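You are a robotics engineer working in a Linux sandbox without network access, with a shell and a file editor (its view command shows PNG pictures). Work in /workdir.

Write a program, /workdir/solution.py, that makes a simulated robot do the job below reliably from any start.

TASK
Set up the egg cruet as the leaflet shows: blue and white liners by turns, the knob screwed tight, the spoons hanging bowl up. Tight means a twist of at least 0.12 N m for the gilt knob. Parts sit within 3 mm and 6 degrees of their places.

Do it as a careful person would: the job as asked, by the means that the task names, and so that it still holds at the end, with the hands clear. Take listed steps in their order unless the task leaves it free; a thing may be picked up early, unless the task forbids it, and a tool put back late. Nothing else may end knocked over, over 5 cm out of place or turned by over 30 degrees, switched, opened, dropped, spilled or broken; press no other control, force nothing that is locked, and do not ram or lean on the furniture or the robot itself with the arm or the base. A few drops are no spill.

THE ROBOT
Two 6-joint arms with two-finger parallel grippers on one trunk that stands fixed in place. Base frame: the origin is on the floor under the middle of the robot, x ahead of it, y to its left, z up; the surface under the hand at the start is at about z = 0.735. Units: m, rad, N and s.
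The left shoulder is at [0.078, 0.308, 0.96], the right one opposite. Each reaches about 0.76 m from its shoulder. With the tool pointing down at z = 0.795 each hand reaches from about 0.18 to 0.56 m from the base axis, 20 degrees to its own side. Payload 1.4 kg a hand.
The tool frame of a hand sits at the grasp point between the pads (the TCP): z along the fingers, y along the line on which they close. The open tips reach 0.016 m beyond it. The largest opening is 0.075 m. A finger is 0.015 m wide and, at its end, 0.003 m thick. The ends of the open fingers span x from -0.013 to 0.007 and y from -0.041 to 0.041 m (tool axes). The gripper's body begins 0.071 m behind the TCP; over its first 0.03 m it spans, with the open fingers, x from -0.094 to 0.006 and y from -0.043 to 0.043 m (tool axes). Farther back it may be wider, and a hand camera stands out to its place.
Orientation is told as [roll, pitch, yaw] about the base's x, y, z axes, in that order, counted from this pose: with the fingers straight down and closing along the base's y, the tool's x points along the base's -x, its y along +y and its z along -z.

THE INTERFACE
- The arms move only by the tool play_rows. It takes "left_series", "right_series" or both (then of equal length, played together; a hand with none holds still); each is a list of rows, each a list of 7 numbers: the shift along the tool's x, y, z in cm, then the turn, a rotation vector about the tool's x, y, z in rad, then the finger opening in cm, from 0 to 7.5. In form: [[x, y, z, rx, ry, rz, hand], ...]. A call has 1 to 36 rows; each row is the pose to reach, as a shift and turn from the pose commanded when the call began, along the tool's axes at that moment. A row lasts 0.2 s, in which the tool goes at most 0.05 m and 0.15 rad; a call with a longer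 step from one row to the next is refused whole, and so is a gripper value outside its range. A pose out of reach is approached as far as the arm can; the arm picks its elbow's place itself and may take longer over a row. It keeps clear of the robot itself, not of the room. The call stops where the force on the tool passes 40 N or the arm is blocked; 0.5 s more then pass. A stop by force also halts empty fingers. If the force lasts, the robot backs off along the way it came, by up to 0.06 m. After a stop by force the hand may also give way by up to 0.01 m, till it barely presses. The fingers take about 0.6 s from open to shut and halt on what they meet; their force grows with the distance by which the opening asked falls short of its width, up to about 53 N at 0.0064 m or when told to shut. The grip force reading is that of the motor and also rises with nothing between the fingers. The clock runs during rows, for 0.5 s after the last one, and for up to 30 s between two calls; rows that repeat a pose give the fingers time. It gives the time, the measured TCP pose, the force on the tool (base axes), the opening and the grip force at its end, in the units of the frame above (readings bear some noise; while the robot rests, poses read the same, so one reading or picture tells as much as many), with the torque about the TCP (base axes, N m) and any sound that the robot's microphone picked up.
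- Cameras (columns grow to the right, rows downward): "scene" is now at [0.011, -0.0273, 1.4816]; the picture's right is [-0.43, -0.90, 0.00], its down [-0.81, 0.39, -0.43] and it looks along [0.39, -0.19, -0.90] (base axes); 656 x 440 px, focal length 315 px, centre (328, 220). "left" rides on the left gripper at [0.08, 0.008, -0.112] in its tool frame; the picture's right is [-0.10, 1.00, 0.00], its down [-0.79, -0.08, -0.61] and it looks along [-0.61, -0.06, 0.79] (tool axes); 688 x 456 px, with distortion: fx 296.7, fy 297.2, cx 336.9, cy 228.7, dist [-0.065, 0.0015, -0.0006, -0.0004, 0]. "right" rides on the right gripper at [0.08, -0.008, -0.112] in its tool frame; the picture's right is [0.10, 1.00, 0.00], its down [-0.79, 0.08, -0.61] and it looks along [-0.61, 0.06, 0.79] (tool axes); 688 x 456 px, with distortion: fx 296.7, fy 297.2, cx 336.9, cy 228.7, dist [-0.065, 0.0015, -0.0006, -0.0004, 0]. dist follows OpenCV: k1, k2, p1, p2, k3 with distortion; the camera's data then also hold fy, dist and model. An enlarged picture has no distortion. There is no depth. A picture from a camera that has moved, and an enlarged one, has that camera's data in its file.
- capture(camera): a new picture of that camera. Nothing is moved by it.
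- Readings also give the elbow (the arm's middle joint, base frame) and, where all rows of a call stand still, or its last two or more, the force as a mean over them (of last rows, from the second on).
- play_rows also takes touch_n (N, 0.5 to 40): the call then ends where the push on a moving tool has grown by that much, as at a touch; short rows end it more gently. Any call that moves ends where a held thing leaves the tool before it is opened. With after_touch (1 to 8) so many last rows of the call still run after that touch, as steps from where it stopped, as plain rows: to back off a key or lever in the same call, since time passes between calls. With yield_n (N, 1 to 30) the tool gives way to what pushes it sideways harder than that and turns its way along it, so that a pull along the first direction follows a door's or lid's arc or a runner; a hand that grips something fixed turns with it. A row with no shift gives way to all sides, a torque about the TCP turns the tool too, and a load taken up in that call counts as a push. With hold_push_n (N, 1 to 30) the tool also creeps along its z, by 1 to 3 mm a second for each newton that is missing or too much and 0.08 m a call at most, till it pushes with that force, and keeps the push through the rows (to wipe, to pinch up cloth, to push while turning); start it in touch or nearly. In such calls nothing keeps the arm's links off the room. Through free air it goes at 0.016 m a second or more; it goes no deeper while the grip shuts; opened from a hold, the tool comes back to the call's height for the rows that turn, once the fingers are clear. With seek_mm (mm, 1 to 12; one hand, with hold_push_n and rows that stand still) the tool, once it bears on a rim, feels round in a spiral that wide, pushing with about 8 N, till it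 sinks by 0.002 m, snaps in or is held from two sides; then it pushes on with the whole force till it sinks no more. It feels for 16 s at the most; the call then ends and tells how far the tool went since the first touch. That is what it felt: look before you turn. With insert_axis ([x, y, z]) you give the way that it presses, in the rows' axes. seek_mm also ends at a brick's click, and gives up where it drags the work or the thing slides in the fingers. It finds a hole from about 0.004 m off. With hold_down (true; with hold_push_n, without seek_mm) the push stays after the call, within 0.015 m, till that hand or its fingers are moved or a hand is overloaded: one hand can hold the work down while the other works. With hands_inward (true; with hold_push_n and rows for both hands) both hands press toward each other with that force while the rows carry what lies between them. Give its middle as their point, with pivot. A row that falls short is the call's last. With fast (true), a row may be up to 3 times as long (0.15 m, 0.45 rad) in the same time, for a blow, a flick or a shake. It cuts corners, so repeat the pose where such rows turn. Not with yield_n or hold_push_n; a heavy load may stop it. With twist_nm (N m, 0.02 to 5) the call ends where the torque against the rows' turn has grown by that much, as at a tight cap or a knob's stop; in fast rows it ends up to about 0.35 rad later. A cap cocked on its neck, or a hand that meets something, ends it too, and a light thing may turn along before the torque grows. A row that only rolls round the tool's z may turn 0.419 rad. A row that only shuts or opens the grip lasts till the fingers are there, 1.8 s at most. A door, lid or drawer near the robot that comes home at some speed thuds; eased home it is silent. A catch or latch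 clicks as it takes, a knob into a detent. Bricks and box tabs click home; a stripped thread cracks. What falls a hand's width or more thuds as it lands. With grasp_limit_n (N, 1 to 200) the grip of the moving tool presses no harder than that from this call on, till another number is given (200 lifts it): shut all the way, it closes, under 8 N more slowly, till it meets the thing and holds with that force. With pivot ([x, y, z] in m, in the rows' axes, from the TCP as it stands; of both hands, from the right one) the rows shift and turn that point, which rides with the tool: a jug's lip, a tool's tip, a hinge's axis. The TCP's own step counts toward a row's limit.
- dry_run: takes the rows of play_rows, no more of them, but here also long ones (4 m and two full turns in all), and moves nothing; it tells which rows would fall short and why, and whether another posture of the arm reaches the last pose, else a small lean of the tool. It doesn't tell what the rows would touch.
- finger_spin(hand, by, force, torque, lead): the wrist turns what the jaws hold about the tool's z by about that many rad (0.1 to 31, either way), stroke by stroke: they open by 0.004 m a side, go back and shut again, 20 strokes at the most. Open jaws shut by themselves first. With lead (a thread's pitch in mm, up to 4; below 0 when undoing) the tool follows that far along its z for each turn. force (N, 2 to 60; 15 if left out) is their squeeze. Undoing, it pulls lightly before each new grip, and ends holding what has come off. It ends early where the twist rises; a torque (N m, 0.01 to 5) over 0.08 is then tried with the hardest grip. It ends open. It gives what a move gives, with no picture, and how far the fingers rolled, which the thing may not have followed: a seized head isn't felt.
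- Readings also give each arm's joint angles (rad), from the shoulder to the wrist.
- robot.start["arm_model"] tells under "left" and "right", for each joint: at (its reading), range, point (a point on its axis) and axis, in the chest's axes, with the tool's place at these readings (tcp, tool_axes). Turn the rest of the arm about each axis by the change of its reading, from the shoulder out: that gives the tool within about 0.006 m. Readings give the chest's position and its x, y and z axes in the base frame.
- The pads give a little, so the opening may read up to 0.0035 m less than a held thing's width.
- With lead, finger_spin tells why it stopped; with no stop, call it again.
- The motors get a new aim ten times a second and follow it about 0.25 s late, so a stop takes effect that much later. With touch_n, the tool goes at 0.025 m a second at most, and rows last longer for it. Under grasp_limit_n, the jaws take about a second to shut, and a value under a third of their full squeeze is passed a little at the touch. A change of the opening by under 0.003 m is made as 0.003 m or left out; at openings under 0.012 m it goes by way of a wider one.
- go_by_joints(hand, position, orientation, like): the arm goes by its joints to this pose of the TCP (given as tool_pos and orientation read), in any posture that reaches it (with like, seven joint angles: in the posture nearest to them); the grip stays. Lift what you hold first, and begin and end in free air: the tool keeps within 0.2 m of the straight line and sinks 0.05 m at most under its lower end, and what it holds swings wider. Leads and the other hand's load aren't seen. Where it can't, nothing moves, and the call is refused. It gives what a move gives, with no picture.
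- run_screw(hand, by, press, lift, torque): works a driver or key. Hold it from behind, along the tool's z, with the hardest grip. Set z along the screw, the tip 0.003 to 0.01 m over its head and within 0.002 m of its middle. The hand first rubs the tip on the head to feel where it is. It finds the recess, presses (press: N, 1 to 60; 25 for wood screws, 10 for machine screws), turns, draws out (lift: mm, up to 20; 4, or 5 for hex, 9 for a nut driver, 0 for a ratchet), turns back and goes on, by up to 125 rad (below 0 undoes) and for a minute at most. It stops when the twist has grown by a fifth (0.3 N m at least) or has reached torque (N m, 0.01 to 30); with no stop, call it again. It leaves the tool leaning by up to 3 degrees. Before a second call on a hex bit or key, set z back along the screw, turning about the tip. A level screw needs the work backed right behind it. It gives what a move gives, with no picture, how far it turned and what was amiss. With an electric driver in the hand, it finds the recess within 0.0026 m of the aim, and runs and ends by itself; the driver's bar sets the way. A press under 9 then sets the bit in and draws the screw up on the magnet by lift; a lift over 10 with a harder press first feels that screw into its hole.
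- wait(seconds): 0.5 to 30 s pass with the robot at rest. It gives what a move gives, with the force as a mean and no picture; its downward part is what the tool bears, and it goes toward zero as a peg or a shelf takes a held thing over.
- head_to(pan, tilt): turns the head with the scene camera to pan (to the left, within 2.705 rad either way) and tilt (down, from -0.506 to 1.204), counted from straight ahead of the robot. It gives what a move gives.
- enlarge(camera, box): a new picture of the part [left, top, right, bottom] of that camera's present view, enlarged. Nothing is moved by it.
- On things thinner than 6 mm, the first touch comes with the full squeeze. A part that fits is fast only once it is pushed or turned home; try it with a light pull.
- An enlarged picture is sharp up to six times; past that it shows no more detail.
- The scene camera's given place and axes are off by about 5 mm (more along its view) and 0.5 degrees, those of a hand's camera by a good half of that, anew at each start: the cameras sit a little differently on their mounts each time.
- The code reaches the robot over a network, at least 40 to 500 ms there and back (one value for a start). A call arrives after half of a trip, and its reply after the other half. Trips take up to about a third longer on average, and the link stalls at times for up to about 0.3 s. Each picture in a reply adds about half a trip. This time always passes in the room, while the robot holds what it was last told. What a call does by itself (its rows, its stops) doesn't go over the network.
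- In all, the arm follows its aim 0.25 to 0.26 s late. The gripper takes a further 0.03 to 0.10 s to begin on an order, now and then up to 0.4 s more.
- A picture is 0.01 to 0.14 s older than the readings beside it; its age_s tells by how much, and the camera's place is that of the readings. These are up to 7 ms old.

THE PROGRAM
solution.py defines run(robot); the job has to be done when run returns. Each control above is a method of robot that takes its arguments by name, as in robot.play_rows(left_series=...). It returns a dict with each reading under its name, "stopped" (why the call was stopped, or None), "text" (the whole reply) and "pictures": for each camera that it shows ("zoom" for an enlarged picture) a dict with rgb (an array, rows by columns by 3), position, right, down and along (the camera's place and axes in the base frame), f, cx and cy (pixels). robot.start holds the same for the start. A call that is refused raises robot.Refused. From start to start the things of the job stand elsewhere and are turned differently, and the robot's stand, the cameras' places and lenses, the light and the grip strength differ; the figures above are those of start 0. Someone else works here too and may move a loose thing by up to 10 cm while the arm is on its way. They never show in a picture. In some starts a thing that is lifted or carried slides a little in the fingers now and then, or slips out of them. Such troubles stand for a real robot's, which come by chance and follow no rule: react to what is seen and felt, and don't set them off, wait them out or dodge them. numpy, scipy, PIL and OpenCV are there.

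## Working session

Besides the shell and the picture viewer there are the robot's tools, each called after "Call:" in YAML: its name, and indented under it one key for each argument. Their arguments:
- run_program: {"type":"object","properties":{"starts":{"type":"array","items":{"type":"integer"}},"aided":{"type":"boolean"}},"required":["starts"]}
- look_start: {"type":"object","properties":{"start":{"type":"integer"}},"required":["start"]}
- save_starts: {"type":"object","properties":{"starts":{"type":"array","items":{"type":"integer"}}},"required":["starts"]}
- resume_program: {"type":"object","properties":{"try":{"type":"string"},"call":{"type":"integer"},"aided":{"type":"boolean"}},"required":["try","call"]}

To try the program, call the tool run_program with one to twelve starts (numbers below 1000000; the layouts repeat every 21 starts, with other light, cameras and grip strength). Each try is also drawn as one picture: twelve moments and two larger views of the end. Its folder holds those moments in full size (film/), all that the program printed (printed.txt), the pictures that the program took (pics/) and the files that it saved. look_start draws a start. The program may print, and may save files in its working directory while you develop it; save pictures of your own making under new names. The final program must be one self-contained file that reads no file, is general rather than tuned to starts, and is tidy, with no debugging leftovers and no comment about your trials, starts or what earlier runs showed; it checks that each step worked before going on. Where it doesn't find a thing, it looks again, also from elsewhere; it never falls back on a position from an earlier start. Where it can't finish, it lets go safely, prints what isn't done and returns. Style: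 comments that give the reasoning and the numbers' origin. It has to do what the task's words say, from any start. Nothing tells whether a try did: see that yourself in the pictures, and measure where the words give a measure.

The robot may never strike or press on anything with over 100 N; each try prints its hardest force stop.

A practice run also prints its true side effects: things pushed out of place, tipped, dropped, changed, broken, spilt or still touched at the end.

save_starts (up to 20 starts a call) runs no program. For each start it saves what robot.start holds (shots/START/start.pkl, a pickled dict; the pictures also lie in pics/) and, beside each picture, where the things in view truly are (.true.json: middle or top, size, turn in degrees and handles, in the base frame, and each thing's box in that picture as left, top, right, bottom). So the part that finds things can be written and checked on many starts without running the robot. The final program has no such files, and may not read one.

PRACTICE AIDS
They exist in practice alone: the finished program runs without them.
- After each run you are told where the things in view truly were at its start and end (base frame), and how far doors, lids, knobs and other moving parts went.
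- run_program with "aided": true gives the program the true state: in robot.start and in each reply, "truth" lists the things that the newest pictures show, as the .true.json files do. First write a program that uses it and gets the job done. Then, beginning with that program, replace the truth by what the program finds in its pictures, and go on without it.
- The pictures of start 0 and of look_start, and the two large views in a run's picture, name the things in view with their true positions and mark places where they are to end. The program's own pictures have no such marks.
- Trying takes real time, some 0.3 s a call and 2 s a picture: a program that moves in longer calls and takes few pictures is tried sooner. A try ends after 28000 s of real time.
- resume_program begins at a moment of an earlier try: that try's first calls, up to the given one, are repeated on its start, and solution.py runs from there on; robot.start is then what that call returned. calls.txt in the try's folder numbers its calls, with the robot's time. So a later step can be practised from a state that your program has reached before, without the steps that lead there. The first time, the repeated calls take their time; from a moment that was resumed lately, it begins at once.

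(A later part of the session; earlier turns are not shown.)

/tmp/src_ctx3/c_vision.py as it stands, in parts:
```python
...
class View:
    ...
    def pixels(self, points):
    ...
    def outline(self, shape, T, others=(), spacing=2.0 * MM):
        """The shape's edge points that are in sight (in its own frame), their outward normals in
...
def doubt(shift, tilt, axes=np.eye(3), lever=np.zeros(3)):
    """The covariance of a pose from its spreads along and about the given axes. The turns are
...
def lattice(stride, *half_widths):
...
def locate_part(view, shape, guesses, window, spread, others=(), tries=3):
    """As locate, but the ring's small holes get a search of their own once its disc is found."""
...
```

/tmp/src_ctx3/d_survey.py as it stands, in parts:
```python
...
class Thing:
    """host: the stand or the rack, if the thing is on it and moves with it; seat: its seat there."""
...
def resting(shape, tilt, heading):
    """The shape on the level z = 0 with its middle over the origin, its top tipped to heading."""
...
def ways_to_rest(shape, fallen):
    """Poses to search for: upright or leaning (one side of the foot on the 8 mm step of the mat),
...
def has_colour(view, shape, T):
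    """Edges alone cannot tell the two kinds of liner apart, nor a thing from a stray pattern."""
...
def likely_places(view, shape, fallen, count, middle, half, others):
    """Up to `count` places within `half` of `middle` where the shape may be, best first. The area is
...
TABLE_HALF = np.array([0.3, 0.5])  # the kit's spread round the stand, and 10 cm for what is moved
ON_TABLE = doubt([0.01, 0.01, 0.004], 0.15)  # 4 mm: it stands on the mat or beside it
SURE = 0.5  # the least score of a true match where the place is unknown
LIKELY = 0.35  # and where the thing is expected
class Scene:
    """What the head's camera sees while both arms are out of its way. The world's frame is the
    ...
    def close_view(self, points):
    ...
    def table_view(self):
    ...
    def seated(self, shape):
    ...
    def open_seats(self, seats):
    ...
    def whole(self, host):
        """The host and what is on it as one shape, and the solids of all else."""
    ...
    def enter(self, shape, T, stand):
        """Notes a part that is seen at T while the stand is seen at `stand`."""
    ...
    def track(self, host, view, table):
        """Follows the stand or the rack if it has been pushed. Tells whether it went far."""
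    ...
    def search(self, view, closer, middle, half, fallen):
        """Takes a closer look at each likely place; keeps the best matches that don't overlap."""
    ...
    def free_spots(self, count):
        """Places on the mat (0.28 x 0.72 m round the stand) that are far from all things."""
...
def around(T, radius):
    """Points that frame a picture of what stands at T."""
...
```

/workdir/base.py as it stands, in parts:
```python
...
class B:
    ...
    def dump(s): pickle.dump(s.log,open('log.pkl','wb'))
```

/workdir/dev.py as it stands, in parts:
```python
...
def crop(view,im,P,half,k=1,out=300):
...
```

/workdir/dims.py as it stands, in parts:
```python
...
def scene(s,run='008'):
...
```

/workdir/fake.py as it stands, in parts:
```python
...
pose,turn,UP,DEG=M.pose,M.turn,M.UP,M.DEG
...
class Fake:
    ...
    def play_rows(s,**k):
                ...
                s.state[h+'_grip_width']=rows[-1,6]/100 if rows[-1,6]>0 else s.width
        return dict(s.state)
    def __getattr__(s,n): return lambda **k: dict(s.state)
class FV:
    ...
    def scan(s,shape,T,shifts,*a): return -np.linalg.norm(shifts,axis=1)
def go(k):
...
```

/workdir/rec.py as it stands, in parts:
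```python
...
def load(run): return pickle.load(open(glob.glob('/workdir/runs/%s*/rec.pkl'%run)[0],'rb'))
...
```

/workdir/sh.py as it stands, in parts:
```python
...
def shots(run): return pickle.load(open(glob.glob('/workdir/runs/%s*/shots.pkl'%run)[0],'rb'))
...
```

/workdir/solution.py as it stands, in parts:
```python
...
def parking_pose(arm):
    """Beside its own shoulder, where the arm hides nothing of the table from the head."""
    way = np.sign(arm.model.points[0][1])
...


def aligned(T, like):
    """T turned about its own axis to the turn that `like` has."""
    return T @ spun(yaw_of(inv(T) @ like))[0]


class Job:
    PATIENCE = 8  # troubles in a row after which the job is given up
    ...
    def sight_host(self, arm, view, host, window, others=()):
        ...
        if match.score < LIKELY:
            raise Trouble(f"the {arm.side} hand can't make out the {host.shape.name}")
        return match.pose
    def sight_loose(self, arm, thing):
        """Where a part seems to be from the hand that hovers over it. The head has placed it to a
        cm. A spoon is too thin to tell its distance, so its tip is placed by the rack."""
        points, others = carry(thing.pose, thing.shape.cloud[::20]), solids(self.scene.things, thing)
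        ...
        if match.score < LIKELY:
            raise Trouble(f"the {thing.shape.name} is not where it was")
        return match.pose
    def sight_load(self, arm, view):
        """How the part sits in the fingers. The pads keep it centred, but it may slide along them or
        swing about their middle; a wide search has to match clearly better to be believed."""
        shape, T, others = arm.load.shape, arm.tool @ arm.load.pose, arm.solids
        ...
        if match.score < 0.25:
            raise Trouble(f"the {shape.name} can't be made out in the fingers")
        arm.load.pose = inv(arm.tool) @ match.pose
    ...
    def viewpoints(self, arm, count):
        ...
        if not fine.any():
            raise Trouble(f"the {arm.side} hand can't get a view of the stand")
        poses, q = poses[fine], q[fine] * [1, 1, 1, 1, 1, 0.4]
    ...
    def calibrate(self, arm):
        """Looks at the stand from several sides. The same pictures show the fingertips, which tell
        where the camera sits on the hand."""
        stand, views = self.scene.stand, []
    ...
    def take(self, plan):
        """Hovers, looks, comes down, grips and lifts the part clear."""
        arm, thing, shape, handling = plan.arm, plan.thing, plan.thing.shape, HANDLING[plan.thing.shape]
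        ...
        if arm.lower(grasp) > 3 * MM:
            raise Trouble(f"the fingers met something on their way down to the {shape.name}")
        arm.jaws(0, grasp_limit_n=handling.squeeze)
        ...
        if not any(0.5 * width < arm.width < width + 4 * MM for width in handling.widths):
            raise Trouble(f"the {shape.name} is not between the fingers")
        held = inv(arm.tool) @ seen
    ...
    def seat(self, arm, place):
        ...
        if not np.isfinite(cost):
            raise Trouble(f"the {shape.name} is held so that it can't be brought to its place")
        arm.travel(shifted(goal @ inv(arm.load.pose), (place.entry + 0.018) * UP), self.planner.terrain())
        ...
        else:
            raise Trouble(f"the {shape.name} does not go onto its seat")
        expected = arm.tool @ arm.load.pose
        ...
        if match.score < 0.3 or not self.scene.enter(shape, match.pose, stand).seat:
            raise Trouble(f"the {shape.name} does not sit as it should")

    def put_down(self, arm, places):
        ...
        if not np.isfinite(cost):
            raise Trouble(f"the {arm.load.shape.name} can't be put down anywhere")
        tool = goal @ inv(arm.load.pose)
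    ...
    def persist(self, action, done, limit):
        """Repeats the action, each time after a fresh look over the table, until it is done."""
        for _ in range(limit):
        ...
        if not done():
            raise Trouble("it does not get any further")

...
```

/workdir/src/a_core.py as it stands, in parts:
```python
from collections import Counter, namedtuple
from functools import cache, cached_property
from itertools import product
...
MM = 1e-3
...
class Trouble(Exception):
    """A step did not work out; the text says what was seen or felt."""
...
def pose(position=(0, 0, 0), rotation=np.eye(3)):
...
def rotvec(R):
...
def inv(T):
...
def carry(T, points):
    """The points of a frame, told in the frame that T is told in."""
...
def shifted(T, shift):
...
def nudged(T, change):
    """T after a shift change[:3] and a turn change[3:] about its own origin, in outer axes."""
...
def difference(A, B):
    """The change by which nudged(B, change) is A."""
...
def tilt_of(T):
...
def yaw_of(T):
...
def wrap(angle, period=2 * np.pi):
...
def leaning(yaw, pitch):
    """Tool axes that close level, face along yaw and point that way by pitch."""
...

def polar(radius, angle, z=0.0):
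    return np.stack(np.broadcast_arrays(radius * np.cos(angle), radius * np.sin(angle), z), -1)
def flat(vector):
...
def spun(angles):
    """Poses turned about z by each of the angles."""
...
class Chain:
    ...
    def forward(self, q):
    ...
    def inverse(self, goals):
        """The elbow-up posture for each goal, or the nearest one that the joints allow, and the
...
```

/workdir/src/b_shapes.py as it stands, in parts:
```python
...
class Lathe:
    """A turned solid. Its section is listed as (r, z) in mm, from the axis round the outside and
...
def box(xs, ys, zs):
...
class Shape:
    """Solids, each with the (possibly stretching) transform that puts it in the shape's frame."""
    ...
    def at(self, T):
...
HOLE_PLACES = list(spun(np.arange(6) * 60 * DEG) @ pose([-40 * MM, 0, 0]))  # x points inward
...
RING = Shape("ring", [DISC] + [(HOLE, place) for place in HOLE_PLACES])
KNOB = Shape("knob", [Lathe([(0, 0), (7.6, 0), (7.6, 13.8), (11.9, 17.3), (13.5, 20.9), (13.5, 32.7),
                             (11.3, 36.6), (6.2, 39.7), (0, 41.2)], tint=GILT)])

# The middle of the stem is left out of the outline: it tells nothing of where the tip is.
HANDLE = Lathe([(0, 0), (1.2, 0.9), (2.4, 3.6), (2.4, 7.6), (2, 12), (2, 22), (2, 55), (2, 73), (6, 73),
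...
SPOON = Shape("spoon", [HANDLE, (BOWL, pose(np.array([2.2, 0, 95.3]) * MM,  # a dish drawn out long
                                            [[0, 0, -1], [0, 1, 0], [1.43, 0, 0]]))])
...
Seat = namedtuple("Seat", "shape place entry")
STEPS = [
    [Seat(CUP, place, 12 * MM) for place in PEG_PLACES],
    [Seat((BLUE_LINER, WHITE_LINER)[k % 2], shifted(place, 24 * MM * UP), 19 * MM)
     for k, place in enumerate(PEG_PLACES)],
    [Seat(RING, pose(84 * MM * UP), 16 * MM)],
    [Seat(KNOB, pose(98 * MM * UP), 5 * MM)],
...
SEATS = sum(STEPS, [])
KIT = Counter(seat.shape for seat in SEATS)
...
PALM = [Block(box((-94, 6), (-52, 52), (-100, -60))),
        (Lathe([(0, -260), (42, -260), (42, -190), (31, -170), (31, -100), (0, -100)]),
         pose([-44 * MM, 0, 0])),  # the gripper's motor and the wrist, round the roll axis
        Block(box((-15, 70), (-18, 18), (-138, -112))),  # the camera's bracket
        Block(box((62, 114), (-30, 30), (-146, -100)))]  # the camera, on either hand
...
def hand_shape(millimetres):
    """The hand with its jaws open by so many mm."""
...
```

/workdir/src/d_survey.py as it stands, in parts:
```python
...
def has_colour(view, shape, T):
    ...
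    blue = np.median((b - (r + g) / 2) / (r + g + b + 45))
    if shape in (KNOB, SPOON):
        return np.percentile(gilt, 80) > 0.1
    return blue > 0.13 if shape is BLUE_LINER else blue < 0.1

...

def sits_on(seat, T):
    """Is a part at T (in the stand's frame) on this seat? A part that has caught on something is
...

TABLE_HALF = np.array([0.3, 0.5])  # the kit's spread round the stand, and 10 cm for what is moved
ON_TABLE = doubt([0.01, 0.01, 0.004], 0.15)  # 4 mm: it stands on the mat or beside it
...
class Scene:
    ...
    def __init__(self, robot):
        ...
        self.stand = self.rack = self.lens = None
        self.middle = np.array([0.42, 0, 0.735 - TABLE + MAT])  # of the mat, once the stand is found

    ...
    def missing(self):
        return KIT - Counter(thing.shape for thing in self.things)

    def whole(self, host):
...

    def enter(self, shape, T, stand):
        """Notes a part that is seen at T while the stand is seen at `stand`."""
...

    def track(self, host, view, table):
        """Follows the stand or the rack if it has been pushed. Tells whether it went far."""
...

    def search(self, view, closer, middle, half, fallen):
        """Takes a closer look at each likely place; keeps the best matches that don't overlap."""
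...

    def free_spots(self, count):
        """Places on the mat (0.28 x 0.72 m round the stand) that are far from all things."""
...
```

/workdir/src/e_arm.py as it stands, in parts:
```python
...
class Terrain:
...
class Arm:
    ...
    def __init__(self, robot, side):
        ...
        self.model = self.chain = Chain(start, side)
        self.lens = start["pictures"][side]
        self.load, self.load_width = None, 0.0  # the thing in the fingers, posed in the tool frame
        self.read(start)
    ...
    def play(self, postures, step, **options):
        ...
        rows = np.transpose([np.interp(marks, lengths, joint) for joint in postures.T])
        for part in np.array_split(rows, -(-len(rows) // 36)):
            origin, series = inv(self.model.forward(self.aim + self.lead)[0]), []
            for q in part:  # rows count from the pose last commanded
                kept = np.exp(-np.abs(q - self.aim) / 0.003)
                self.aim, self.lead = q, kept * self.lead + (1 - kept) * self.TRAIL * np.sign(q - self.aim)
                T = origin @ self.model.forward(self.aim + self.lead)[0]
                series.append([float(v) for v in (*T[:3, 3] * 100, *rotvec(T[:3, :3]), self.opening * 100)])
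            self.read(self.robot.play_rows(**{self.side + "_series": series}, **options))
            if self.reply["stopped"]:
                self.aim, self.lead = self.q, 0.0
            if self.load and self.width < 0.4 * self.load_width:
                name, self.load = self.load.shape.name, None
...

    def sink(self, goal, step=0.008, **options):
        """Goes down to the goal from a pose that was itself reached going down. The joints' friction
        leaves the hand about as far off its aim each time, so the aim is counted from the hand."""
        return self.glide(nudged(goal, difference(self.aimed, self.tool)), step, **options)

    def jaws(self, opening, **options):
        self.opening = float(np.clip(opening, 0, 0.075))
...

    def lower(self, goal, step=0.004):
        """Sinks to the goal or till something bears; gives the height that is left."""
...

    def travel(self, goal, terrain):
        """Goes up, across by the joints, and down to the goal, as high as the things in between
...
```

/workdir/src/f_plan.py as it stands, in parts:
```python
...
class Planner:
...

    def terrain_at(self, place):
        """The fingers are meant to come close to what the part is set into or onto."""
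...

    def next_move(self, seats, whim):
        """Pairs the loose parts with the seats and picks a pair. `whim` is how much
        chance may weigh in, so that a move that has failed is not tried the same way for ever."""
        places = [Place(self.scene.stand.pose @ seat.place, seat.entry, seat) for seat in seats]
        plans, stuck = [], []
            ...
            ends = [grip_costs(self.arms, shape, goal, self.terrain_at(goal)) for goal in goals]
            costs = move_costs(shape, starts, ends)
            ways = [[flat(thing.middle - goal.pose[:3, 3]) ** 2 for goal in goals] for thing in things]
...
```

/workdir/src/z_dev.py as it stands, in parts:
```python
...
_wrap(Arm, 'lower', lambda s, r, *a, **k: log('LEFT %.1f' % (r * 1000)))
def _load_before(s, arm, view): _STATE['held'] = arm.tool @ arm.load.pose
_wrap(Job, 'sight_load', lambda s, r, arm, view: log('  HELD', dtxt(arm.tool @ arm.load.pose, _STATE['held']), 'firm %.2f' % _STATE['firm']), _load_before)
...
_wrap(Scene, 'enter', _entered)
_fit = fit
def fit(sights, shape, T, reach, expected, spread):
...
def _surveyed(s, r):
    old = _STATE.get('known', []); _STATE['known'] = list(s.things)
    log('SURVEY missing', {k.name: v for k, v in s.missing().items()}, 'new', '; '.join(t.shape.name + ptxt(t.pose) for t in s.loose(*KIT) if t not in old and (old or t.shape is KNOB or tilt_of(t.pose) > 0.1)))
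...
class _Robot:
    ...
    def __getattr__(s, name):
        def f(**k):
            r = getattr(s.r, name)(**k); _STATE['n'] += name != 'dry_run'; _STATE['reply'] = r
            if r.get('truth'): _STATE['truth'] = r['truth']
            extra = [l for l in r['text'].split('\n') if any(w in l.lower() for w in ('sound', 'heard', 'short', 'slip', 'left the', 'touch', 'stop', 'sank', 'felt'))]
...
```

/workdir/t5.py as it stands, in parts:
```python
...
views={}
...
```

View /workdir/pics/r.png

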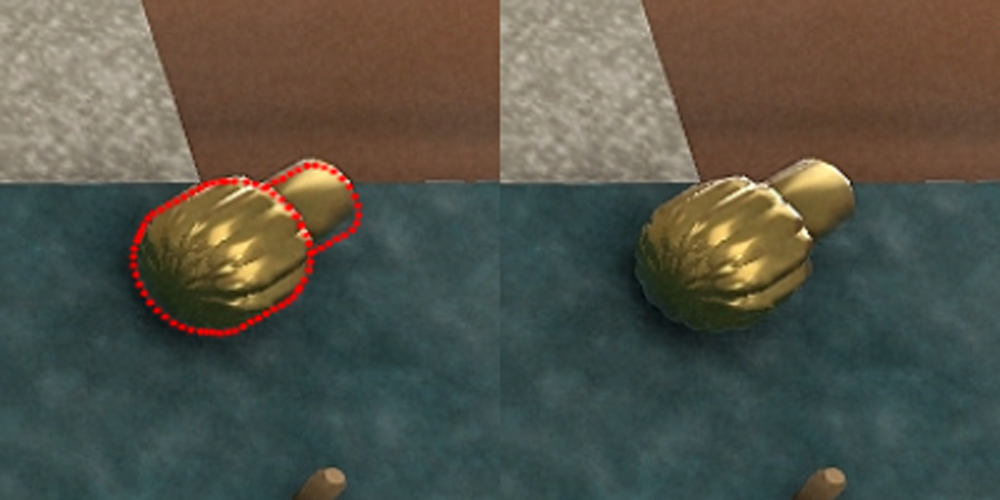

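```bash
cd /workdir; cat > t7.py <<'EOF'
exec(open('t5.py').read().split("m=fit([(views[i],[])")[0])
tip=np.array([-19.78,-36.24,6.94])*MM; col=np.array([-17.72,-37.1,80.23])*MM
fingers=hand_shape(4).at(tool)[len(PALM):]
def model(R=6.25,rims=(9,),flanks=(3,4,5,6),contours=(8,),L=72,bowl=True,rs=2.15):
    H=Lathe([(0,0),(1.2,0.9),(2.4,3.6),(2.4,7.6),(rs,12),(rs,22),(rs,55),(rs,L),(R,L),(R,L+2),(2.4,L+5.3),(2.4,L+8.6),(0,L+8.6)],rims=list(rims),flanks=list(flanks),contours=list(contours))
    return Shape('spoon',[H]+SPOON.pieces[1:]*bowl)
axes=tool[:3,:3]; lever=T[:3,3]-carry(tool,PAD)
spread=doubt([4*MM,1*MM,4*MM],[0.03,0.1,0.05],axes,lever)
for name,sh in (('base',model()),('nobowl',model(bowl=False)),('neck',model(rims=(9,10),bowl=False)),('neck+flank',model(rims=(9,10),flanks=(3,4,5,6,10),bowl=False)),('tip',model(flanks=(0,1,2,3,4,5,6),contours=(1,2,8),bowl=False)),('R6.2',model(R=6.2,bowl=False)),('R6.3',model(R=6.3,bowl=False)),('nocont',model(contours=(0,),bowl=False))):
    for ids in ((3,4),(5,)):
        m=fit([(views[i],fingers) for i in ids],sh,T,1.5*MM,T,spread); m=fit([(views[i],fingers) for i in ids],sh,m.pose,0.6*MM,T,spread)
        print(name,ids,'%.2f'%m.score,'tip',((m.pose[:3,3]-tip)*1000).round(1),'col',((carry(m.pose,[0,0,0.074])-col)*1000).round(1),end='   ')
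    print()
sh=model(rims=(9,10),flanks=(3,4,5,6,10),bowl=False); m=fit([(views[i],fingers) for i in (3,4)],sh,T,1.5*MM,T,spread); m=fit([(views[i],fingers) for i in (3,4)],sh,m.pose,0.6*MM,T,spread)
v=views[4]; im=np.ascontiguousarray(cv2.resize(v.picture['rgb'],None,fx=4,fy=4,interpolation=cv2.INTER_CUBIC))
P,N,t=v.outline(sh,m.pose,fingers,spacing=0.5*MM)
for p in (v.pixels(carry(m.pose,P))+0.5)*4-0.5: cv2.circle(im,(int(p[0]*16),int(p[1]*16)),32,(255,0,0),-1,cv2.LINE_AA,4)
cv2.imwrite('pics/r.png',crop(v,im,carry(m.pose,[0,0,0.075]),0.009,4,760)[...,::-1])
EOF
python t7.py
```

```text
6 0.7043233783567726 0.6836308592088128 [ 2.   0.7 85.1] tilt 0.4 yaw 0.1 [0.0635 0.0315 0.1101]
7 0.740574682504455 0.68378139106833 [ 1.5  0.2 84.4] tilt 0.3 yaw 0.1 [0.1094 0.1843 0.1133]
believed [-20.5 -35.7  10.2] tilt 0.3 yaw 60.0 hole [-20.    -34.641   5.   ] cams [-0.1163  0.0297  0.1946] [-0.1618 -0.2771  0.1739]
base (3, 4) 0.69 tip [ 1.3 -0.8 -0.4] col [-0.1  0.1  0.3]   base (5,) 0.58 tip [-0.2  0.4  0.6] col [-1.   0.7  1.3]   
nobowl (3, 4) 0.72 tip [ 1.8 -1.1 -0.5] col [-0.   0.   0.2]   nobowl (5,) 0.58 tip [ 1.1 -0.5  0. ] col [-0.5  0.4  0.8]   
neck (3, 4) 0.74 tip [ 2.7 -1.7 -0.9] col [ 0.3 -0.2 -0.2]   neck (5,) 0.62 tip [ 2.4 -1.4 -0.7] col [ 0.1 -0.   0. ]   
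neck+flank (3, 4) 0.75 tip [ 2.6 -1.6 -0.8] col [ 0.2 -0.1 -0.1]   neck+flank (5,) 0.61 tip [ 2.6 -1.5 -0.6] col [0.  0.  0.1]   
tip (3, 4) 0.72 tip [ 2.  -1.3 -0.5] col [ 0.  -0.   0.2]   tip (5,) 0.59 tip [ 1.7 -1.  -0.1] col [-0.3  0.3  0.6]   
R6.2 (3, 4) 0.72 tip [ 1.4 -0.8 -0.1] col [-0.4  0.2  0.6]   R6.2 (5,) 0.57 tip [0.2 0.1 0.9] col [-1.2  0.8  1.6]   
R6.3 (3, 4) 0.72 tip [ 2.1 -1.3 -0.8] col [ 0.3 -0.2 -0.1]   R6.3 (5,) 0.58 tip [ 1.4 -0.7 -0.3] col [-0.2  0.2  0.4]   
nocont (3, 4) 0.72 tip [ 1.4 -0.8 -0.5] col [-0.1  0.1  0.2]   nocont (5,) 0.62 tip [-0.4  0.5  0.7] col [-1.2  0.8  1.4]   
```

View /workdir/pics/r.png

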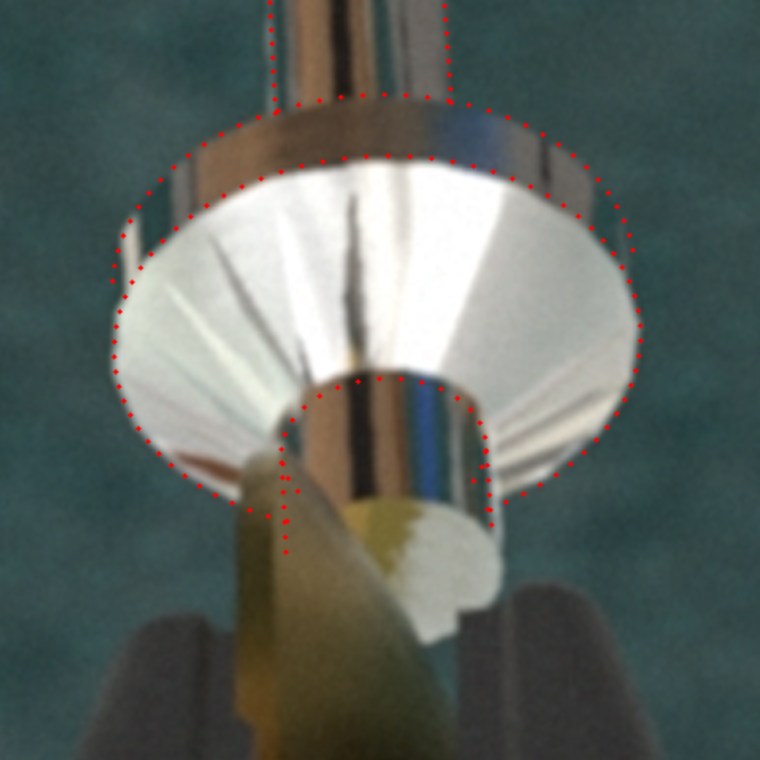

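```bash
cd /workdir; python - <<'EOF'
def sub(f,a,b,new):
    s=open(f).read(); i=s.index(a); j=s.index(b,i) if b else len(s); open(f,'w').write(s[:i]+new+s[j:])
def rep(f,a,b):
    s=open(f).read(); assert a in s,(f,a); open(f,'w').write(s.replace(a,b))
B,D,E,F,G=('src/'+n for n in ('b_shapes.py','d_survey.py','e_arm.py','f_plan.py','g_job.py'))
sub(B,'POST = ','PEG = ','''POST = Lathe([(0, 0), (20, 0), (19, 3), (7, 13), (10, 35), (7, 72), (13, 83), (13, 85), (7, 85),
              (7, 91), (3, 91), (3, 101), (0, 101)])
''')
sub(B,'# The middle of the stem','BOWL = ','''# The tip mirrors whatever lies behind it, so the outline is that of the stem and the collar.
HANDLE = Lathe([(0, 0), (2.4, 3.6), (2.4, 7.6), (2.15, 12), (2.15, 72), (6.25, 72), (6.25, 74),
                (2.55, 77.2), (2.55, 80.6), (0, 80.6)], rims=[6, 7], flanks=[1, 2, 3], contours=[5])
''')
sub(B,'    [Seat(RING',']\nSEATS','''    [Seat(RING, pose(85 * MM * UP), 16 * MM)],
    [Seat(KNOB, pose(97 * MM * UP), 5 * MM)],
    [Seat(SPOON, shifted(place, 18 * MM * UP), 72 * MM) for place in HOLE_PLACES],
''')
# ---- survey
rep(D,'''    if shape in (KNOB, SPOON):
        return np.percentile(gilt, 80) > 0.1
''','''    if shape in (KNOB, SPOON):  # of a spoon only the bowl is gilt
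        return np.percentile(gilt, 50 if shape is KNOB else 80) > 0.08
''')
sub(D,'def sits_on','TABLE_HALF','''def locate_seated(view, shape, T, others):
    """Where a part is that should sit at T. One picture tells little of its distance, so the seat is
    believed unless another pose matches clearly better. The knob's height varies with its thread."""
    give = [0.5 * MM, 0.5 * MM, 4 * MM if shape is KNOB else 0.7 * MM]
    firm = fit([(view, others)], shape, T, 2 * MM, T, doubt(give, [0.02, 0.02, 0.1], lever=-mouth(shape)))
    leans = [nudged(T, np.r_[0, 0, 0, polar(12 * DEG, k * 60 * DEG)]) for k in range(6)]
    askew = locate(view, shape, leans + [T], (0.008, 0.008, 0.012), doubt(3 * MM, 0.1), others)
    return askew if askew.score > firm.score + 0.12 else firm


def mouth(shape):
    """The point of a part that bears on its seat: a spoon's collar, or else the foot."""
    return 72 * MM * UP * (shape is SPOON)


def sits_on(shape, seat, T):
    """Is a part at T on a seat that would have it at `seat`? One that has caught on something is 6 mm
    or more too high, or leans by 8 degrees or more; the limits lie between that and the pictures'
    own error. The knob sinks by 6 mm more as it is screwed in."""
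    off = carry(inv(seat) @ T, mouth(shape)) - mouth(shape)
    lowest = -10 * MM if shape is KNOB else -3.5 * MM
    return flat(off) < 3.5 * MM and lowest < off[2] < 3.5 * MM and tilt_of(inv(seat) @ T) < 7 * DEG


''')
rep(D,'''        self.middle = np.array([0.42''','''        self.play = 0.0  # how far the ring is turned on its post, where it has a few degrees of play
        self.in_hand, self.last_seat = [], None  # the shapes being held; the seat last aimed at
        self.middle = np.array([0.42''')
rep(D,'''        return KIT - Counter(thing.shape for thing in self.things)
''','''        return KIT - Counter(thing.shape for thing in self.things) - Counter(self.in_hand)

    def pose_on(self, seat):
        return self.stand.pose @ spun(self.play * (seat.shape in (RING, SPOON)))[0] @ seat.place

    def turn_ring(self, T):
        """Notes the turn of a ring that is seen at T; the spoons go with it."""
        play = wrap(yaw_of(inv(self.stand.pose) @ T), 60 * DEG)
        motion, self.play = self.stand.pose @ spun(play - self.play)[0] @ inv(self.stand.pose), play
        for thing in self.seated(RING) + self.seated(SPOON):
            thing.pose = motion @ thing.pose
''')
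sub(D,'    def enter(self','    def track(self','''    def enter(self, seat, T):
        """Notes a part that is seen at T, on or by its seat. Tells whether it sits."""
        thing = Thing(seat.shape, T)
        if sits_on(seat.shape, self.pose_on(seat), T):
            if seat.shape is RING:
                self.turn_ring(T)
            thing = Thing(seat.shape, aligned(self.pose_on(seat), T), self.stand, seat)
            if seat.shape is KNOB:
                thing.pose[2, 3] = T[2, 3]
        self.things.append(thing)
        return thing.seat is seat

    # ------------------------------------------------------------ looking over the table

    def survey(self):
        """Checks that each thing is still where it was, and searches for the parts that aren't."""
        table, cruet = self.table_view(), self.close_view(around(self.stand.pose, 0.12))
        self.track(self.rack, table, table)
        if self.track(self.stand, cruet, table):
            cruet = self.close_view(around(self.stand.pose, 0.12))

        def score(thing):
            return fit([(table, solids(self.things, thing))], thing.shape, thing.pose, 1.0 * MM,
                       thing.pose, doubt(1.5 * MM, 0.03)).score

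        for thing in self.loose(*KIT):
            if thing.score and score(thing) < 0.7 * thing.score:
                self.things.remove(thing)
        self.search_seat(cruet)
        self.search(table, self.close_view, self.middle + [0.05, 0, -3 * MM], TABLE_HALF)
        self.search(cruet, self.close_view, self.stand.pose[:3, 3], (0.1, 0.1))
        for thing in self.loose(*KIT):
            thing.score = thing.score or score(thing)

''')
sub(D,'    def search(self','    def free_spots','''    def search(self, view, closer, middle, half, others=(), least=SURE):
        """Searches round `middle` for the missing parts, upright or else fallen. `closer` takes a
        closer look at each likely place. The best matches that don't overlap are kept."""
        close_views = []
        for fallen in (False, True):
            found, hiding = [], solids(self.things) + list(others)
            for shape, count in self.missing().items():
                for place in likely_places(view, shape, fallen, count + 3, middle, half, hiding):
                    guesses = [shifted(T, place) for T in ways_to_rest(shape, fallen)]
                    rough = locate(view, shape, guesses, (0.008, 0.008, 0), ON_TABLE, hiding)
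                    if rough.score < least - 0.2 or not self.is_free(Thing(shape, rough.pose)):
                        continue
                    near = [v for at, v in close_views if flat(at - place) < 0.02]
                    if not near:
                        near = [closer(around(pose(place), 0.07))]
                        close_views.append((place, near[0]))
                    match = locate_part(near[0], shape, guesses, (0.008, 0.008, 0), ON_TABLE, hiding, 4)
                    # The knob's dome mirrors the mat and shows no edge; its colour makes up for that.
                    if match.score > least - 0.15 * (shape is KNOB) and has_colour(near[0], shape, match.pose):
                        found.append((match.score, Thing(shape, match.pose)))
            for _, thing in sorted(found, key=lambda pair: -pair[0]):
                if thing.shape in self.missing() and self.is_free(thing):
                    self.things.append(thing)

    def search_seat(self, view):
        """A part that was lost at its seat may be on it after all, or be caught askew there."""
        seat = self.last_seat
        if seat and seat.shape in self.missing() and self.open_seats([seat]):
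            match = locate_seated(view, seat.shape, self.pose_on(seat), solids(self.things))
            if match.score > SURE and has_colour(view, seat.shape, match.pose):
                self.enter(seat, match.pose)

    def is_free(self, thing):
        """Two things can't be in one place: is the middle of this one clear of the others? A part
        may lie on the stand's plate, though."""
        clouds = [carry(other.pose, other.shape.cloud[::9]) for other in self.things]
        points = np.vstack([cloud[cloud[:, 2] > other.pose[2, 3] + 3 * MM] if other is self.stand else cloud
                            for other, cloud in zip(self.things, clouds)])
        return np.linalg.norm(points - thing.middle, axis=1).min() > 0.016

''')
rep('src/a_core.py','def polar(','''def aligned(T, like):
    """T turned about its own axis to the turn that `like` has."""
    return T @ spun(yaw_of(inv(T) @ like))[0]


def polar(''')
# ---- arm
sub(E,'        for part in np.array_split','            if self.load and self.width','''        for part in np.array_split(rows, -(-len(rows) // 36)):
            aim, lead, series = self.aim, self.lead, []
            origin = inv(self.model.forward(aim + lead)[0])  # rows count from the pose last commanded
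            for q in part:
                kept = np.exp(-np.abs(q - aim) / 0.003)
                aim, lead = q, kept * lead + (1 - kept) * self.TRAIL * np.sign(q - aim)
                T = origin @ self.model.forward(aim + lead)[0]
                series.append([float(v) for v in (*T[:3, 3] * 100, *rotvec(T[:3, :3]), self.opening * 100)])
            self.read(self.robot.play_rows(**{self.side + "_series": series}, **options))
            self.aim, self.lead = (self.q, 0.0) if self.reply["stopped"] else (aim, lead)
''')
sub(E,'    def sink(self','    def jaws','''    def sink(self, goal, step=0.008, **options):
        """A short move that makes up for the miss that the hand has now, as from a load's weight."""
        return self.glide(nudged(goal, difference(self.aimed, self.tool)), step, **options)

''')
sub(E,'    def lower(self','    def travel','''    def lower(self, goal):
        """Sinks to the goal or till something bears; gives the height that is left. The arm is soft
        (1 N per mm or less), so missing by a cm presses gently. Its friction may feel like a touch,
        so one stop does not count."""
        if self.sink(goal, 0.004, touch_n=18):
            self.sink(goal, 0.004, touch_n=18)
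        return self.tool[2, 3] - goal[2, 3]

    def rise(self, height, step=0.008):
        """Goes straight up, and makes up for it if a load drags the hand down."""
        goal = shifted(self.tool, height * UP)
        self.glide(goal, step)
        if self.tool[2, 3] < goal[2, 3] - 5 * MM:
            self.sink(goal, step)

    def swing(self, axis, grip, angles, **options):
        """Turns the hand, which has the pose `grip` in the frame `axis`, about that frame's z."""
        offset = difference(self.aimed, self.tool)
        path = [nudged(T, offset) for T in axis @ spun(angles) @ grip]
        return self.play(self.chain.inverse(path)[0], 0.01, **options)

''')
# ---- planner
sub(F,'    def terrain_at','    def next_move','''    def terrain_at(self, T):
        """All but a part at T and what it is in or on, which the fingers are meant to come close to."""
        return self.terrain(*[thing for thing in self.scene.things
                              if flat(thing.pose[:3, 3] - T[:3, 3]) < 0.012])

    def place_of(self, thing):
        return Place(thing.pose, self.terrain(thing).depth(carry(thing.pose, thing.shape.cloud)), None)

    def places(self, seats):
        return [Place(self.scene.pose_on(seat), seat.entry, seat) for seat in seats]

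    def spare_places(self, shape, tilt=np.pi / 2):
        """Ways to put the part down on the mat. The knob is too top-heavy to be stood up there."""
        upright = [] if shape in (KNOB, SPOON) else [resting(shape, 0, 0)]
        lying = [] if shape is RING else [resting(shape, tilt, k * np.pi / 4) for k in range(8)]
        return [Place(shifted(T, spot), 0.0, None)
                for spot in self.scene.free_spots(5) for T in upright + lying]

    def costs_at(self, shape, place):
        return grip_costs(self.arms, shape, place, self.terrain_at(place.pose))

''')
sub(F,'        places = [Place(self.scene.stand','            costs = move_costs(shape, starts, ends)','''        shapes, plans, stuck = dict.fromkeys(seat.shape for seat in seats), [], []
        loose = self.scene.loose(*shapes)  # one that has fallen onto the stand is in the way: it goes first
        loose = [thing for thing in loose if flat(thing.middle - self.scene.middle) < 0.11] or loose
        for shape in shapes:
            things = [thing for thing in loose if thing.shape is shape]
            if not things:
                continue
            goals = self.places([seat for seat in seats if seat.shape is shape])
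            starts = [self.costs_at(shape, self.place_of(thing)) for thing in things]
            for start in starts:
                start += whim * sum(self.random.random(size) for size in np.diag(start.shape).clip(1))
            ends = [self.costs_at(shape, goal) for goal in goals]
''')
open(F,'a').write('''
    def stroke(self, knob):
        """The arm, the grip to begin with and the angle for turning the knob as far as may be in one
        go. A pitch of 10 degrees or so keeps the arm nearly still, and the camera off the cups."""
        costs = self.costs_at(KNOB, Place(knob.pose, 0.0, knob.seat))[:, :len(PITCHES), 0]
        costs += ((PITCHES - 12 * DEG) / (20 * DEG))[:, None] ** 2
        for count in range(11, 2, -1):
            sums = sum(np.roll(costs, k, -1) for k in range(count))  # over so many turns, clockwise
            if np.isfinite(sums).any():
                arm, pitch, first = np.unravel_index(np.argmin(sums), sums.shape)
                return self.arms[arm], all_grips(KNOB)[pitch, first], (count - 1) * 15 * DEG
        raise Trouble("no hand can turn the knob")
''')
EOF
cat > src/g_job.py <<'EOF'


# ---------------------------------------------------------------- the job

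def parking_pose(arm):
    """Beside its own shoulder, where the arm hides nothing of the table from the head."""
    return pose([0.12, 0.53 * arm.way, 0.97], leaning(1.3 * arm.way, 0.1))


class Job:
    PATIENCE = 8  # troubles in a row after which the job is given up

    def __init__(self, robot):
        self.robot, self.scene = robot, Scene(robot)
        self.arms = [Arm(robot, side) for side in ("left", "right")]
        self.planner = Planner(self.scene, self.arms)
        self.troubles, self.tight = 0, False

    # ------------------------------------------------------------ seeing from the hand
    # The hand's place is sure to a few mm only. So each picture is also searched for the stand or the
    # rack. That gives `drift`, which takes poses from the scene to where this hand sees them.

    def hiding(self, arm, drift, *without):
        return arm.solids + [(solid, drift @ T) for solid, T in solids(self.scene.things, *without)]

    def sight_host(self, arm, view, host, window, others=()):
        """The drift of the stand or the rack, with all that is on it."""
        shape, rest = self.scene.whole(host)
        tilt = min(0.07, 4 * window)
        guesses = host.pose @ spun(np.arange(-int(tilt / 0.03), int(tilt / 0.03) + 1) * 0.03)
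        match = locate(view, shape, guesses, (window, window, 0.6 * window), doubt(window / 2, tilt),
                       rest + arm.solids + list(others))
        if match.score < LIKELY:
            raise Trouble(f"the {arm.side} hand can't make out the {host.shape.name}")
        return match.pose @ inv(host.pose)

    def sight_loose(self, arm, thing):
        """Where a part seems to be from the hand that hovers over it. The head has placed it to a
        cm. A spoon is too thin to tell its distance, so its tip is placed by the rack."""
        view = arm.look(carry(thing.pose, thing.shape.cloud[::20]), 0.05 if thing.host else 0.025)
        drift, window, spread = np.eye(4), (0.018, 0.018, 0.012), doubt(0.008, 0.04)
        if thing.host:
            drift = self.sight_host(arm, view, thing.host, 0.015)
            window, spread = [3 * MM] * 3, doubt(1 * MM, [0.03, 0.03, 0.15])
        match = locate_part(view, thing.shape, [drift @ thing.pose], window, spread,
                            self.hiding(arm, drift, thing))
        if match.score < LIKELY:
            self.scene.things.remove(thing)
            raise Trouble(f"the {thing.shape.name} is not where it was")
        return match.pose

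    def sight_load(self, arm, view, others):
        """How the part sits in the fingers. The pads keep it centred, but it may slide along them or
        swing about their middle; a wide search has to match clearly better to be believed."""
        shape, T = arm.load.shape, arm.tool @ arm.load.pose
        axes, pad = arm.tool[:3, :3], pose(carry(arm.tool, PAD))
        lever = T[:3, 3] - pad[:3, 3]
        tight = doubt([1.5 * MM, 0.7 * MM, 1.5 * MM], [0.02, 0.05, 0.03], axes, lever)
        loose = doubt([4 * MM, 1 * MM, 4 * MM], [0.03, 0.1, 0.05], axes, lever)
        firm = fit([(view, others)], shape, T, 2 * MM, T, tight)
        swings = [pad @ pose(rotation=turn(a * DEG * axes[:, 1])) @ inv(pad) @ T
                  for a in range(-20, 21, 2 if shape is SPOON else 5)]
        slid = locate_part(view, shape, swings, [8 * MM] * 3, loose, others)
        match = slid if slid.score > firm.score + 0.08 else firm
        if match.score < 0.25:
            raise Trouble(f"the {shape.name} can't be made out in the fingers")
        if shape is SPOON:  # the collar's size and roundness tell its distance and its swing
            closer = arm.look(carry(match.pose, [mouth(shape)]), 0.012)
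            match = fit([(view, others), (closer, others)], shape, match.pose, 1 * MM, match.pose, loose)
        arm.load.pose = inv(arm.tool) @ match.pose

    def look_at_stand(self, arm, shape, T):
        """A picture of a part at T and of the stand round about it, and the stand's drift."""
        marks = carry(self.scene.stand.pose, polar(0.09, np.arange(12) * 30 * DEG))
        view = arm.look(np.vstack([marks[flat(marks - T[:3, 3]) < 0.11], carry(T, shape.cloud[::20])]), 0.015)
        return view, self.sight_host(arm, view, self.scene.stand, 0.008, shape.at(T))

    def sight_seat(self, arm, goal):
        """Looks at the held part and its seat together. Gives `goal` as this hand sees it."""
        shape = arm.load.shape
        view, drift = self.look_at_stand(arm, shape, arm.tool @ arm.load.pose)
        self.sight_load(arm, view, self.hiding(arm, drift))
        if shape is not SPOON:
            return drift @ goal
        ring = self.scene.seated(RING)[0]  # a spoon goes by the ring's holes themselves
        seen = drift @ ring.pose
        match = locate_part(arm.look(carry(seen, RING.cloud[::20]), 0.005), RING, [seen], [2 * MM] * 3,
                            doubt(1 * MM, [0.01, 0.01, 0.1]),
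                            self.hiding(arm, drift, ring) + shape.at(arm.tool @ arm.load.pose))
        if match.score < LIKELY:
            raise Trouble(f"the {arm.side} hand can't make out the ring's holes")
        self.scene.turn_ring(inv(drift) @ match.pose)
        holes = carry(match.pose, [place[:3, 3] + 5 * MM * UP for place in HOLE_PLACES])
        goal = drift @ goal
        return shifted(goal, min(holes - carry(goal, mouth(shape)), key=flat))

    # ------------------------------------------------------------ finding the hand by the stand

    def viewpoints(self, arm, middle, count):
        """Tool poses from which the camera sees `middle`, with postures as unlike as may be."""
        bearing, poses = np.arctan2(*(middle - arm.model.points[0])[1::-1]), []
        for swing, pitch, slant, far in product(range(-75, 76, 15), range(0, 41, 10), (35, 45, 55),
                                                (0.27, 0.31, 0.35)):
            if 8 < slant - pitch < 38:  # it then shows between or beyond the fingertips
                R, heading = leaning(bearing + swing * DEG, pitch * DEG), bearing + swing * DEG
                eye = middle + far * polar(-np.sin(slant * DEG), heading, np.cos(slant * DEG))
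                poses.append(pose(eye - R @ arm.mount[:3, 3], R))
        poses = np.array(poses)
        q, reserve = arm.chain.inverse(poses)
        fine = (reserve > 0.01) & (poses[:, 2, 3] > middle[2] + 0.06)
        fine &= self.planner.terrain().room(poses, hand_cloud(75)) > 0.027
        poses, q = poses[fine], q[fine] * [1, 1, 1, 1, 1, 0.4]
        chosen = list(np.argsort(poses[:, 2, 3])[-1:])  # the highest first: the hand's place is unsure
        while len(chosen) < min(count, len(poses)):
            chosen.append(np.argmax(np.linalg.norm(q[:, None] - q[chosen], axis=2).min(1)))
        return poses[chosen]

    def calibrate(self, arm):
        """Looks at the stand from several sides. The same pictures show the fingertips, which tell
        where the camera sits on the hand."""
        stand, views = self.scene.stand, []
        marks = carry(stand.pose, polar(0.078, np.arange(3) * 120 * DEG, 0.02))
        for goal in self.viewpoints(arm, stand.pose[:3, 3] + 0.02 * UP, 4):
            arm.travel(goal, self.planner.terrain())
            tips = carry(arm.tool, box((-0.02, 0.01), (-0.045, 0.045), (0.016,)))
            window = 0.02 if views else 0.04
            views.append(arm.look(np.vstack([around(stand.pose, 0.105), tips]), window))
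            arm.calibrate(carry(self.sight_host(arm, views[-1], stand, window), marks), marks)
        if not views:
            raise Trouble(f"the {arm.side} hand can't get a view of the stand")
        for view in views:
            view.camera = arm.mount
        lines, shifts = finger_lines(arm.width), lattice(1.5 * MM, 9 * MM, 9 * MM, 10 * MM)
        scores = sum(view.scan(lines, np.eye(4), shifts, 1.5 * MM) for view in views)
        fingers = fit([(view, []) for view in views], lines, pose(shifts[np.argmax(scores)]),
                      2 * MM, np.eye(4), doubt(4 * MM, 0.002))
        arm.seen_tcp = carry(inv(arm.mount), fingers.pose[:3, 3])
        arm.calibrate()

    def look_round(self):
        """Searches with the hands' cameras, from several sides, for what the head does not find."""
        missing = self.scene.missing()
        for arm in self.arms:
            arm.opening = 0.075
            for middle in self.scene.middle + [[0.08, 0.27 * arm.way, 0], [0.05, 0, 0]]:
                for goal in self.viewpoints(arm, middle, 3):
                    arm.travel(goal, self.planner.terrain())
                    view = arm.look(around(pose(middle), 0.2))
                    self.scene.search(view, arm.look, middle, (0.2, 0.2), arm.solids)
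                    self.scene.search(view, arm.look, self.scene.stand.pose[:3, 3], (0.1, 0.1), arm.solids)
                    if self.scene.missing() != missing:
                        return
            self.park(arm)

    # ------------------------------------------------------------ taking and setting down

    def take(self, plan):
        """Hovers, looks, comes down, grips and lifts the part clear."""
        arm, thing, shape, handling = plan.arm, plan.thing, plan.thing.shape, HANDLING[plan.thing.shape]
        depth = self.planner.place_of(thing).entry
        arm.opening = max(handling.widths) + JAW_PLAY
        arm.travel(shifted(thing.pose @ plan.grip, HOVER * UP), self.planner.terrain())
        seen = self.sight_loose(arm, thing)
        grasp = aligned(seen, thing.pose) @ plan.grip
        arm.sink(shifted(grasp, 0.5 * HOVER * UP))
        if arm.lower(grasp) > 6 * MM:
            raise Trouble(f"the fingers met something on their way down to the {shape.name}")
        arm.jaws(0, grasp_limit_n=handling.squeeze)
        self.scene.things.remove(thing)
        if not any(0.5 * width < arm.width < width + 4 * MM for width in handling.widths):
            raise Trouble(f"the {shape.name} is not between the fingers")
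        held = inv(arm.tool) @ seen
        if shape is SPOON and arm.width < 7 * MM:  # the bowl has turned into line with the pads
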